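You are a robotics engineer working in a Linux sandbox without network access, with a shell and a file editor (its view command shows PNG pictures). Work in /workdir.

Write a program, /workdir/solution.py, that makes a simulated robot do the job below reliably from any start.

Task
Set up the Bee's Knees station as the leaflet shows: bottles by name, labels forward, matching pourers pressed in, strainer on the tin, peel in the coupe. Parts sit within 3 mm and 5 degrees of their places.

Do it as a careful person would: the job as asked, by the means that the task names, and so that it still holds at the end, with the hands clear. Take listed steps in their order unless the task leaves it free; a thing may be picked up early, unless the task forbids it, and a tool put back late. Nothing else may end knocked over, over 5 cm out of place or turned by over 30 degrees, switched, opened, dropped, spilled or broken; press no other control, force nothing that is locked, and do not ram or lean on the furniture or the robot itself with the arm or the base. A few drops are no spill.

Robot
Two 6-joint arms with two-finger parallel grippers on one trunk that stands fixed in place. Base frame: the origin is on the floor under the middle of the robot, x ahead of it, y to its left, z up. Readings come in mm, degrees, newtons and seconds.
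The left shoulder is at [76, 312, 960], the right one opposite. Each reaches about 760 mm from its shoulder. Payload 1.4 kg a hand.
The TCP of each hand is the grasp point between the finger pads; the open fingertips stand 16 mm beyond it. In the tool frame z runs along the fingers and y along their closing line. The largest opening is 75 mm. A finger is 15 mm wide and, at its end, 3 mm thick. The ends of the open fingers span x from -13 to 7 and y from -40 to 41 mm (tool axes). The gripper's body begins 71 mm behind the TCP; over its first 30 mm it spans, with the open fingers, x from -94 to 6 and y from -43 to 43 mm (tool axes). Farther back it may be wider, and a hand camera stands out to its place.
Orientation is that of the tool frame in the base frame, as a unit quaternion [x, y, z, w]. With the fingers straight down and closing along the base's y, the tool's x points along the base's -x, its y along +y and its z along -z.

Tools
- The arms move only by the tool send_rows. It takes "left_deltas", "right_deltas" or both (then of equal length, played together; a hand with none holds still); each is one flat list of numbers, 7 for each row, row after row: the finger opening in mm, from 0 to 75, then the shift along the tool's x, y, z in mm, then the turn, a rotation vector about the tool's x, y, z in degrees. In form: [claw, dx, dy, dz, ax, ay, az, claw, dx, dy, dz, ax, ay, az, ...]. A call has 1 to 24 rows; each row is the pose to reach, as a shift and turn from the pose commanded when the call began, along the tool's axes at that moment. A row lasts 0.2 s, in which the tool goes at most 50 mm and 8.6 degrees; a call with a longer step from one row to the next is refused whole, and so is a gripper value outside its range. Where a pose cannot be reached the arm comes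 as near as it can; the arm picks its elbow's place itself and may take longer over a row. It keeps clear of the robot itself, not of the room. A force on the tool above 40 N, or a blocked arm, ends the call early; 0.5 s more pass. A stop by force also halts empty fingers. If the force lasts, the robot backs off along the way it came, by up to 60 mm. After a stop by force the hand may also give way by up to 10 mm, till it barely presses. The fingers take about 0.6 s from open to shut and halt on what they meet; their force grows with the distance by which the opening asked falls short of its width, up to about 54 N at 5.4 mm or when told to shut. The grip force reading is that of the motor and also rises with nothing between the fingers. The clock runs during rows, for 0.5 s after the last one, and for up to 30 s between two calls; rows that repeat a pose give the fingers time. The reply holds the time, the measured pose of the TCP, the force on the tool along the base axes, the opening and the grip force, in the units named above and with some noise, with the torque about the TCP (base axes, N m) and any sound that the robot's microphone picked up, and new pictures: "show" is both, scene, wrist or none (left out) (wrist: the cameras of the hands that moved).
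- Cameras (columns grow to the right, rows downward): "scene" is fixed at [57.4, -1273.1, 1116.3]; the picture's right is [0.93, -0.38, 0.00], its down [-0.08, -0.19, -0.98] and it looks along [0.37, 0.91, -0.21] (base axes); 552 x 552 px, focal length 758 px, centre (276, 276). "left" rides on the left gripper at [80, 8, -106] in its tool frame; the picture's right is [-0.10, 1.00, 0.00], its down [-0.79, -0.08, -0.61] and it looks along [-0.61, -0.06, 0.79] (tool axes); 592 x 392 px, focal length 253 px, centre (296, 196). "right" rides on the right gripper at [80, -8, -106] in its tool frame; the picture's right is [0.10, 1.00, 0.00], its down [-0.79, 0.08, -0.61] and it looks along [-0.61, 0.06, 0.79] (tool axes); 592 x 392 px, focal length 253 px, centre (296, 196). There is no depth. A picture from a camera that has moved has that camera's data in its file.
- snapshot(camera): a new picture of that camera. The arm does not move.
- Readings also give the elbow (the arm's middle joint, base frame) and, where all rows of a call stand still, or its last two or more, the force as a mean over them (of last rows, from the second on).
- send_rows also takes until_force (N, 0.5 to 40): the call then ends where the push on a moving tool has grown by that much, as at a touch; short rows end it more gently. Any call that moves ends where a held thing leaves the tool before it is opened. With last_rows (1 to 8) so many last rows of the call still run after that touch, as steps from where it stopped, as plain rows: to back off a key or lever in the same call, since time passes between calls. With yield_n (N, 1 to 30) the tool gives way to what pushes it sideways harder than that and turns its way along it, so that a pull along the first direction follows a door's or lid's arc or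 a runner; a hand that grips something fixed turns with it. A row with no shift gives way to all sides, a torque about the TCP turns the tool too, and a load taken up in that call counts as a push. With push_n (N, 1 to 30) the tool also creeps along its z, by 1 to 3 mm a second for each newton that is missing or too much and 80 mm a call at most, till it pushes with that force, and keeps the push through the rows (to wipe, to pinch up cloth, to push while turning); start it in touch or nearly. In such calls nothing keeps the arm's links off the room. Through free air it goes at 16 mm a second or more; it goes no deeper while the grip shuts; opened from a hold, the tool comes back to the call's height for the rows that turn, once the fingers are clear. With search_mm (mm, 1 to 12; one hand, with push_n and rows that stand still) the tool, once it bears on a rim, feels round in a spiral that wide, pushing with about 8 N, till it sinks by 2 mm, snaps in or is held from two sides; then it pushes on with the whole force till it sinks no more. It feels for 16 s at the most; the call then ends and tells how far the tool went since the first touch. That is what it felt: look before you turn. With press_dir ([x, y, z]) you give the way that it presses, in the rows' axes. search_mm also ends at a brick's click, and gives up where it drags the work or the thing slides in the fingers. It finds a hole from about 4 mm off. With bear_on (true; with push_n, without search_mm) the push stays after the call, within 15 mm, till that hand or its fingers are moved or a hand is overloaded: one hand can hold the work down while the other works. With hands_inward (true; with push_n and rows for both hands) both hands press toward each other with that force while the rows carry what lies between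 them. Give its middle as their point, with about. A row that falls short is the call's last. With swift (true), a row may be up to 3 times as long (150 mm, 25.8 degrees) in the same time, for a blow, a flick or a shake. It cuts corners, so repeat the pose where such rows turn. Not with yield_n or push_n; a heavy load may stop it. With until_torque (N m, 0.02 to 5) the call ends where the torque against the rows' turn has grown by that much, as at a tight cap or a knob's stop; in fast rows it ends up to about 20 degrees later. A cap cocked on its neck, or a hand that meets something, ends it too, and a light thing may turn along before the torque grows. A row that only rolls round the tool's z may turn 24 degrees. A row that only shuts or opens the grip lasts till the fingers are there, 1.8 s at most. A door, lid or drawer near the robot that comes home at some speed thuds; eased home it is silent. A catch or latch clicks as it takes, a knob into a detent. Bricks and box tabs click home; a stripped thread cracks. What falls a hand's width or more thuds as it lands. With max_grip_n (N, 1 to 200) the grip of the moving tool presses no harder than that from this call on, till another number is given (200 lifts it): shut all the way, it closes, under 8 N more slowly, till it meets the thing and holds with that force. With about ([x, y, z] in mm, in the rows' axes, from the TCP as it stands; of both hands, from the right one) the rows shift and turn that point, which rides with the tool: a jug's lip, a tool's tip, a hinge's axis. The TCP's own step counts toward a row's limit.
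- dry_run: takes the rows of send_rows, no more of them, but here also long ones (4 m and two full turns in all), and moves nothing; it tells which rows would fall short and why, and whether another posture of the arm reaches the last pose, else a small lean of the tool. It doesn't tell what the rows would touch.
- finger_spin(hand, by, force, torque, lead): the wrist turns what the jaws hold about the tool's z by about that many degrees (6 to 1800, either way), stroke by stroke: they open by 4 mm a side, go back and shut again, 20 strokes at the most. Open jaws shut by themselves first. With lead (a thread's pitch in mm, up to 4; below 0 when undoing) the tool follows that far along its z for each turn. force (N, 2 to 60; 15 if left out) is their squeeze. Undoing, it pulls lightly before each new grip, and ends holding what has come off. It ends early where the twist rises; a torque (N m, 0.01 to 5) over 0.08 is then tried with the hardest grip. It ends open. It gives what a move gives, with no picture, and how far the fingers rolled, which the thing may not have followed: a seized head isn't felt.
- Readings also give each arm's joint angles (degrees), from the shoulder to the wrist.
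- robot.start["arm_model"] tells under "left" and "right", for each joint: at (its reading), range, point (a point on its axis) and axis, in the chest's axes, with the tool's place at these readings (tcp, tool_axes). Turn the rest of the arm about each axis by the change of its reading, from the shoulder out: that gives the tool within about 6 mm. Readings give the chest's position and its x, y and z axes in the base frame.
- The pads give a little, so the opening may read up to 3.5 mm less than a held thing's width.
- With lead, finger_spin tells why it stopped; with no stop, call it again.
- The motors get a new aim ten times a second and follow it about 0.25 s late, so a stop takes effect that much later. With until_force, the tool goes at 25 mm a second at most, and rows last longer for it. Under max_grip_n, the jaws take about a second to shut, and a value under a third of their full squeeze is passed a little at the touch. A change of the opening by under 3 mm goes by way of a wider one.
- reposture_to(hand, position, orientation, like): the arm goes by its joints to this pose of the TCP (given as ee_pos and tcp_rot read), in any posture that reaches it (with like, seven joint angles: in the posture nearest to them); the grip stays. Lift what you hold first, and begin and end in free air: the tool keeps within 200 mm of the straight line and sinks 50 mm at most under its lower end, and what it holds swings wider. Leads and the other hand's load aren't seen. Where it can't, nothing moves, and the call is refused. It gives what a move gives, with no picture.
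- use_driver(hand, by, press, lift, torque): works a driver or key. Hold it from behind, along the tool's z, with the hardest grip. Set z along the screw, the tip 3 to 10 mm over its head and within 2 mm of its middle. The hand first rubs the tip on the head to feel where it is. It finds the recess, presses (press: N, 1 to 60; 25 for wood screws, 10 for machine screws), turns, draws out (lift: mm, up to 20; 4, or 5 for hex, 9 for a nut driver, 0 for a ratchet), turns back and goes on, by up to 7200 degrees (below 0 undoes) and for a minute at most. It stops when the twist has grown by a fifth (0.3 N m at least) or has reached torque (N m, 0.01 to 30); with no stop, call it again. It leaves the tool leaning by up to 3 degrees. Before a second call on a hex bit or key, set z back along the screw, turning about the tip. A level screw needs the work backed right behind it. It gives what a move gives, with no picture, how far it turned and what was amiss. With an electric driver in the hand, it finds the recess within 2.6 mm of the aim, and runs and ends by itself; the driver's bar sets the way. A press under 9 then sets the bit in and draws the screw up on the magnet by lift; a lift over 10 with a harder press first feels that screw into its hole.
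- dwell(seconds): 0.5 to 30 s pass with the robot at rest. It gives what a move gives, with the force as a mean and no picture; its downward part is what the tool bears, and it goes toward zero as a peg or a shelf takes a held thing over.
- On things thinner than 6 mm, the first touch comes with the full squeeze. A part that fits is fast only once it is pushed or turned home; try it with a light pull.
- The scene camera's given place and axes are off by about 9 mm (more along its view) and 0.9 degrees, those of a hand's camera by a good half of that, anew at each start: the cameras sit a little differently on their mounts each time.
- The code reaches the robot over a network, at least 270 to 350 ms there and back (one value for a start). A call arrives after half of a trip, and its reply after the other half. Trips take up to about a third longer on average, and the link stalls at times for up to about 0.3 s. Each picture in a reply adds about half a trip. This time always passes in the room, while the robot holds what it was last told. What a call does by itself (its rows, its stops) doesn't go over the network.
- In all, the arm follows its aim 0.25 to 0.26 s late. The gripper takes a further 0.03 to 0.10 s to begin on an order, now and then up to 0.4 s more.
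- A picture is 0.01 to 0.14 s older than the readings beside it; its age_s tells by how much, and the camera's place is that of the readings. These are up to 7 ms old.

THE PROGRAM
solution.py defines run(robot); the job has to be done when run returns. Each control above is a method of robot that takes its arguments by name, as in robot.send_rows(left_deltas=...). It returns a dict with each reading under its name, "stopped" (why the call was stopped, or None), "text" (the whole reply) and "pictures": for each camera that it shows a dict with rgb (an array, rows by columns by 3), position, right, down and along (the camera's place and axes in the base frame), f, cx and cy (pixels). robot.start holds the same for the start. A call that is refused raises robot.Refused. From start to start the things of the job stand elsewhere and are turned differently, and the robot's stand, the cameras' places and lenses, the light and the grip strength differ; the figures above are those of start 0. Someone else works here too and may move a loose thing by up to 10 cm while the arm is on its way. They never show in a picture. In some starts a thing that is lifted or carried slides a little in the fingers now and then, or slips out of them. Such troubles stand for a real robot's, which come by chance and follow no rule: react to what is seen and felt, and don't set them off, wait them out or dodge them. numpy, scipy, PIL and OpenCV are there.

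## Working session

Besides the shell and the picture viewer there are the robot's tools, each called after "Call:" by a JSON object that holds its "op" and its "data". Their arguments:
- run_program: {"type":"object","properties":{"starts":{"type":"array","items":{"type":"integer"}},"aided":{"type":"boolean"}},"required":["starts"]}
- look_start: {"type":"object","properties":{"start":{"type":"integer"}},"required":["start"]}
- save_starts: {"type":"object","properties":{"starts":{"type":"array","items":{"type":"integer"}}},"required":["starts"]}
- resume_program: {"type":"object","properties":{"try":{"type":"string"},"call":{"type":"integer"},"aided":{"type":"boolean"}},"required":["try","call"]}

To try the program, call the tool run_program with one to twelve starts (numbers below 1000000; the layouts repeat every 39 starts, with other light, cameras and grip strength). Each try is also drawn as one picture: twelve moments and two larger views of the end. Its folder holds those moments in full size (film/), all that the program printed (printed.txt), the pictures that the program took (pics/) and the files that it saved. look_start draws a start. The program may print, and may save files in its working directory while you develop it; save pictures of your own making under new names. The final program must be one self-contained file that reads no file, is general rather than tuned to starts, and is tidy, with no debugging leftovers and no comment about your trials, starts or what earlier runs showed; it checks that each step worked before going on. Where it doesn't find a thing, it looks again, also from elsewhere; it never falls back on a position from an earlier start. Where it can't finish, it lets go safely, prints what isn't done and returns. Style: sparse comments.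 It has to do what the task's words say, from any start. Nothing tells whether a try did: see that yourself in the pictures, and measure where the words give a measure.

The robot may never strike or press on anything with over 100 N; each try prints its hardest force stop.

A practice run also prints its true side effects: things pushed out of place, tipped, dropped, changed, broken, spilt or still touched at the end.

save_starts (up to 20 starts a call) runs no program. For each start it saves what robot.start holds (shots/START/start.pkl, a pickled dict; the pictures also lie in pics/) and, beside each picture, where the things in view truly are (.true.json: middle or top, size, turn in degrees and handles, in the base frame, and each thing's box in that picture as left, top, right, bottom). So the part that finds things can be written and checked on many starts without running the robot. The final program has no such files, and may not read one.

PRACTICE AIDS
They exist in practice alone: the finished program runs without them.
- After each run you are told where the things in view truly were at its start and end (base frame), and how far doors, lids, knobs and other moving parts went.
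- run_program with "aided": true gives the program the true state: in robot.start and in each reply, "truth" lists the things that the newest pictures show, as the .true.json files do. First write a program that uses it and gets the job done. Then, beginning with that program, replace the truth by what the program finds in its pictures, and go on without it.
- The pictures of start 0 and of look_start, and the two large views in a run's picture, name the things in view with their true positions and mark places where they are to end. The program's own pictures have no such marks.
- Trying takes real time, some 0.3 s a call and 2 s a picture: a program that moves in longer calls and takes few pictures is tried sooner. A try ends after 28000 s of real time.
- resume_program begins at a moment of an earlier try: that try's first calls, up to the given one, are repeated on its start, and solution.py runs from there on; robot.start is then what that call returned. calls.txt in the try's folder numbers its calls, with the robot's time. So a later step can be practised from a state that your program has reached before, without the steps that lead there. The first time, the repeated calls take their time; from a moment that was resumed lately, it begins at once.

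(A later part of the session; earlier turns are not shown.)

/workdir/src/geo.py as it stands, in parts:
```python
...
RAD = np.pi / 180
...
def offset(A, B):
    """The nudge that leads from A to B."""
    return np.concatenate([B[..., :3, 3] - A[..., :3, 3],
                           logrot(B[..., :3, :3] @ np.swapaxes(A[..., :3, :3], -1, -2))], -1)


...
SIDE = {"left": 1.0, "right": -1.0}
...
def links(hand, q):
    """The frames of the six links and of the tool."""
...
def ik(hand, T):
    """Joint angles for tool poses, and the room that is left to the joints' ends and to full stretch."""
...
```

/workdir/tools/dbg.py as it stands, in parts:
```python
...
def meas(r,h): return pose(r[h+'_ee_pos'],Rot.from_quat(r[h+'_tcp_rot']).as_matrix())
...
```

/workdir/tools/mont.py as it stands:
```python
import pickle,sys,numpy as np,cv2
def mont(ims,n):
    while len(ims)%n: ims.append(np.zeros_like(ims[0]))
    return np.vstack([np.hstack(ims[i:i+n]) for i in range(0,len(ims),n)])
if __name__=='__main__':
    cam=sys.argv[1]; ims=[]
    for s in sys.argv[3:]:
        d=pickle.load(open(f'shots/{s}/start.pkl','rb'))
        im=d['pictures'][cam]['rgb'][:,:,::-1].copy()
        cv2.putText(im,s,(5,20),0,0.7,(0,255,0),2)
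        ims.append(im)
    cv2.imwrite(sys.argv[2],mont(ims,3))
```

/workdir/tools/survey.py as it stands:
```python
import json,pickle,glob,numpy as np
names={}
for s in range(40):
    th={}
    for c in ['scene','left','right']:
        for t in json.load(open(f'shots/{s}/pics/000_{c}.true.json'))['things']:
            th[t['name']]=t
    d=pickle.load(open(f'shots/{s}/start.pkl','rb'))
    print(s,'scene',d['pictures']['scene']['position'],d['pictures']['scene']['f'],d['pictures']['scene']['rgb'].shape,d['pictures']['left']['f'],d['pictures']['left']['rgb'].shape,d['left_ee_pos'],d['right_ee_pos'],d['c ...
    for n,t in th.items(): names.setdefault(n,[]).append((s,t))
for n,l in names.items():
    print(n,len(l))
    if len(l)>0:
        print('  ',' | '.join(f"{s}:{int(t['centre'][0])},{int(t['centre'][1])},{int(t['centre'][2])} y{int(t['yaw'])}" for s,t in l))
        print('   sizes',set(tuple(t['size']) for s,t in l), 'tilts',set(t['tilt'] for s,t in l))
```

View /workdir/v/a.png

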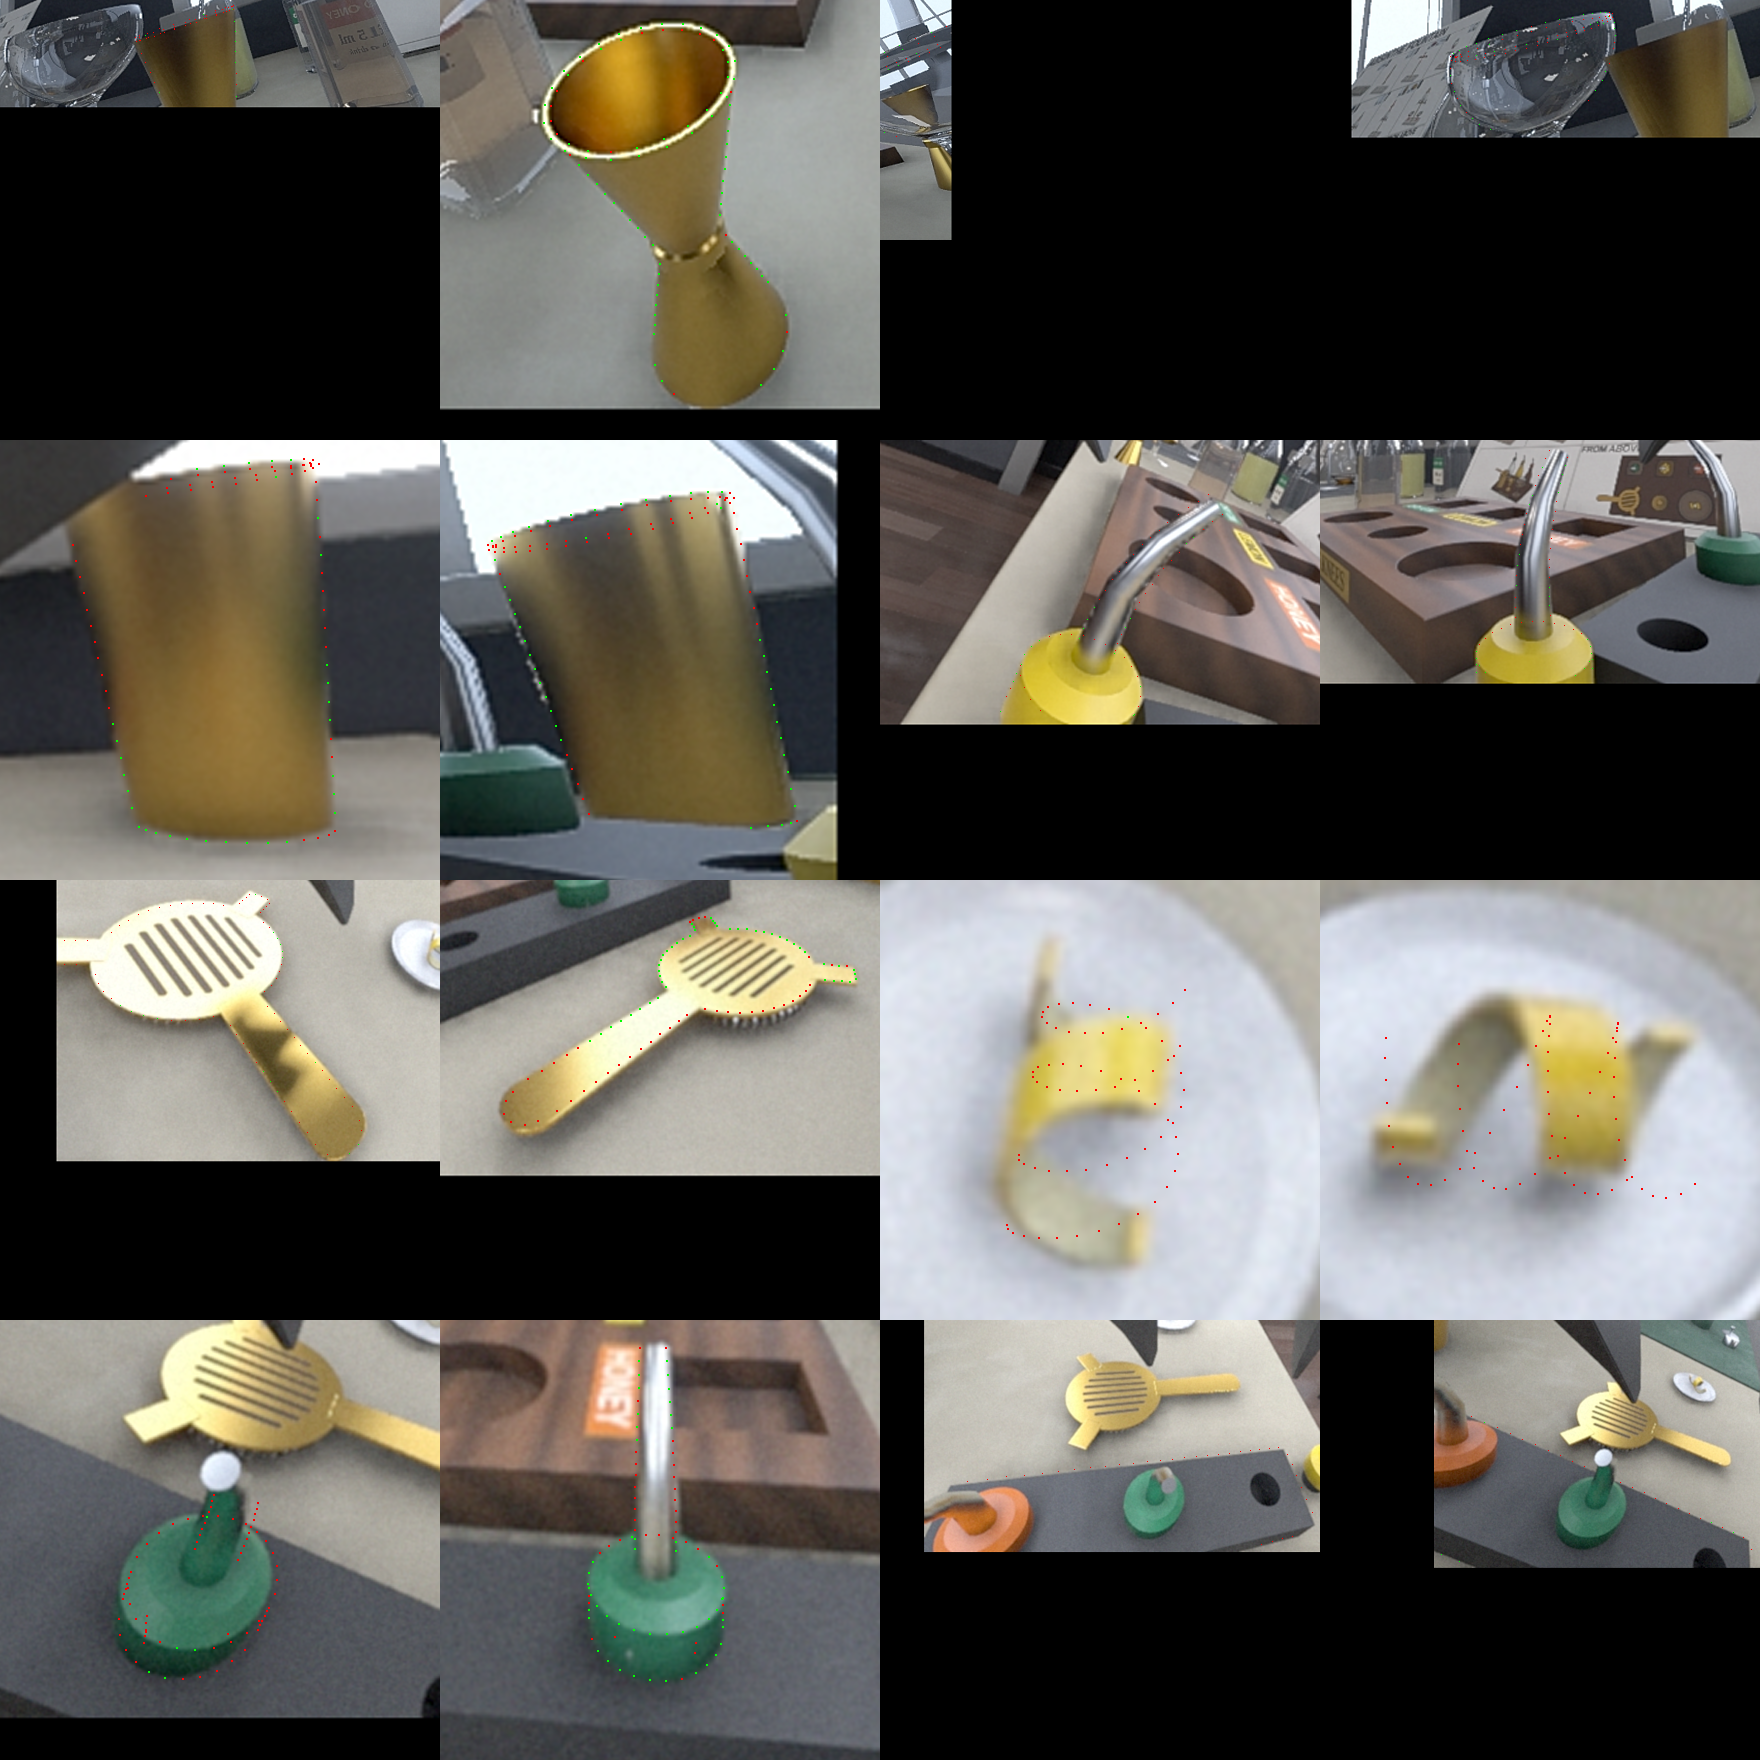

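```bash
cd /workdir; cat > /tmp/t4.py <<'E'
import sys;sys.path.insert(0,'/workdir/tools')
from dbg import *
D=[];U=[]
for run in ['005_start0','005_start4','005_start8','005_start25']:
    L=pickle.load(open(f'runs/{run}/log.pkl','rb'))
    for hh in SIDE:
      d=[];u=[]
      for (h,Tc),r in L[1:]:
        if h!=hh: continue
        q=ik(h,meas(r,h))[0];c=ik(h,Tc)[0]
        T=links(h,q+.01*np.eye(7,6,-1))[-1];J=offset(T[0],T[1:])*100
        tq=J[:,:3]/RAD/1000@np.array(r.get(h+'_mean force',r[h+'_wrist_force']))+J[:,3:]@np.array(r[h+'_moment'])
        d.append(c-q);u.append(-tq)
      D+=list(d-np.mean(d,0));U+=list(u-np.mean(u,0))
D=np.array(D);U=np.array(U)
for j in range(6): print(j,np.corrcoef(D[:,j],U[:,j])[0,1].round(2),(U[:,j].std()/D[:,j].std()/RAD).round(1),U[:,j].std().round(2),D[:,j].std().round(2),np.percentile(D[:,j],[2,10,25,50,75,90,98]))
E
python /tmp/t4.py; grep -i snapshot -m2 -r runs/00*/calls.txt | head; python tools/survey.py | grep -A1 -E "^(yellow|orange) pourer" | cut -c1-1300; python - <<'E'
import json
for s in (10,15,31):
  for t in json.load(open(f'/workdir/shots/{s}/pics/000_scene.true.json'))['things']:
    if 'orange p' in t['name'] or 'leaf' in t['name'] or 'holder' in t['name']: print(s,t)
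E
```

```text
0 0.13 59.8 0.2 0.2 [-0.36 -0.24 -0.14 -0.01  0.12  0.25  0.44]
1 -0.58 63.8 0.4 0.36 [-0.66 -0.41 -0.27 -0.02  0.25  0.47  0.76]
2 0.54 123.3 0.93 0.43 [-1.07 -0.54 -0.21  0.01  0.28  0.52  0.7 ]
3 -0.32 102.8 0.66 0.37 [-0.68 -0.45 -0.23  0.    0.22  0.42  0.83]
4 0.08 16.7 0.08 0.28 [-0.5  -0.37 -0.22  0.02  0.22  0.35  0.52]
5 0.22 19.4 0.1 0.28 [-0.53 -0.39 -0.2   0.01  0.21  0.38  0.54]
yellow pourer 39
   0:432,-269,788 y-85 | 1:383,-305,782 y92 | 2:370,-219,782 y26 | 3:229,-223,782 y-82 | 4:351,-213,788 y-89 | 5:387,-292,782 y-180 | 6:318,-238,782 y-106 | 7:399,-213,788 y-88 | 8:238,-256,782 y43 | 9:208,-210,782 y-134 | 10:288,-250,782 y153 | 11:356,-301,782 y-39 | 12:420,-239,788 y-100 | 13:336,-317,782 y-141 | 14:283,-272,782 y-178 | 15:449,-224,788 y-89 | 16:402,-266,788 y-87 | 17:396,-209,788 y-94 | 18:371,-208,782 y-48 | 19:334,-196,782 y13 | 20:376,-300,782 y-1 | 21:321,-305,782 y-48 | 22:271,-251,782 y-141 | 24:321,-235,782 y-173 | 25:334,-220,782 y1 | 26:283,-266,782 y23 | 27:329,-328,782 y45 | 28:338,-227,782 y-160 | 29:280,-209,788 y-90 | 30:259,-194,782 y-44 | 31:364,-212,788 y-89 | 32:325,-266,788 y-92 | 33:217,-265,782 y80 | 34:357,-219,788 y-83 | 35:319,-338,782 y176 | 36:337,-214,782 y-112 | 37:296,-250,788 y-96 | 38:408,-271,788 y-92 | 39:432,-269,788 y-85
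--
orange pourer 40
   0:572,-257,788 y-85 | 1:570,-309,788 y-90 | 2:575,-220,788 y-96 | 3:420,-209,788 y-90 | 4:491,-212,788 y-89 | 5:706,-363,782 y70 | 6:520,-209,788 y-90 | 7:539,-208,788 y-88 | 8:423,-249,788 y-97 | 9:420,-259,788 y-90 | 10:539,-246,770 y-49 | 11:570,-259,788 y-90 | 12:558,-263,788 y-100 | 13:520,-309,788 y-90 | 14:543,-297,782 y36 | 15:645,-324,756 y20 | 16:542,-257,788 y-87 | 17:535,-219,788 y-94 | 18:570,-109,788 y-90 | 19:583,-232,754 y54 | 20:574,-304,788 y-93 | 21:520,-309,788 y-90 | 22:544,-268,755 y89 | 23:423,-195,788 y-92 | 24:493,-303,788 y-91 | 25:538,-301,782 y87 | 26:481,-373,754 y2 | 27:527,-301,788 y-84 | 28:520,-209,788 y-90 | 29:324,-266,782 y-173 | 30:526,-252,755 y169 | 31:572,-191,772 y163 | 32:465,-271,788 y-92 | 33:415,-268,788 y-90 | 34:496,-202,788 y-83 | 35:522,-307,788 y-84 | 36:530,-211,788 y-91 | 37:436,-266,788 y-96 | 38:548,-276,788 y-92 | 39:572,-257,788 y-85
10 {'name': 'orange pourer', 'centre': [539.0, -246.0, 770.0], 'size': [32.0, 30.0, 83.0], 'yaw': -49.0, 'tilt': 55, 'foot_top_z': [729.0, 812.0], 'box': [415, 230, 433, 270]}
10 {'name': 'pourer holder', 'centre': [400.0, -260.0, 752.0], 'size': [50.0, 190.0, 24.0], 'yaw': -90.0, 'tilt': 0, 'foot_top_z': [740.0, 764.0], 'box': [376, 268, 437, 367]}
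10 {'name': 'station leaflet', 'centre': [634.0, -50.0, 873.0], 'size': [420.0, 193.0, 265.0], 'yaw': -90.0, 'tilt': 0, 'foot_top_z': [740.0, 1005.0], 'box': [243, 41, 500, 254]}
15 {'name': 'orange pourer', 'centre': [645.0, -324.0, 756.0], 'size': [32.0, 30.0, 83.0], 'yaw': 20.0, 'tilt': 90, 'foot_top_z': [737.0, 774.0]}
15 {'name': 'pourer holder', 'centre': [519.0, -224.0, 752.0], 'size': [50.0, 190.0, 24.0], 'yaw': -89.0, 'tilt': 0, 'foot_top_z': [740.0, 764.0], 'box': [325, 292, 346, 306]}
15 {'name': 'station leaflet', 'centre': [734.0, 0.0, 873.0], 'size': [420.0, 193.0, 265.0], 'yaw': -90.0, 'tilt': 0, 'foot_top_z': [740.0, 1005.0], 'box': [188, 224, 294, 309]}
31 {'name': 'orange pourer', 'centre': [572.0, -191.0, 772.0], 'size': [32.0, 30.0, 83.0], 'yaw': 163.0, 'tilt': 49, 'foot_top_z': [730.0, 813.0], 'box': [355, 326, 405, 367]}
31 {'name': 'pourer holder', 'centre': [434.0, -212.0, 752.0], 'size': [50.0, 190.0, 24.0], 'yaw': -89.0, 'tilt': 0, 'foot_top_z': [740.0, 764.0], 'box': [208, 353, 367, 417]}
```

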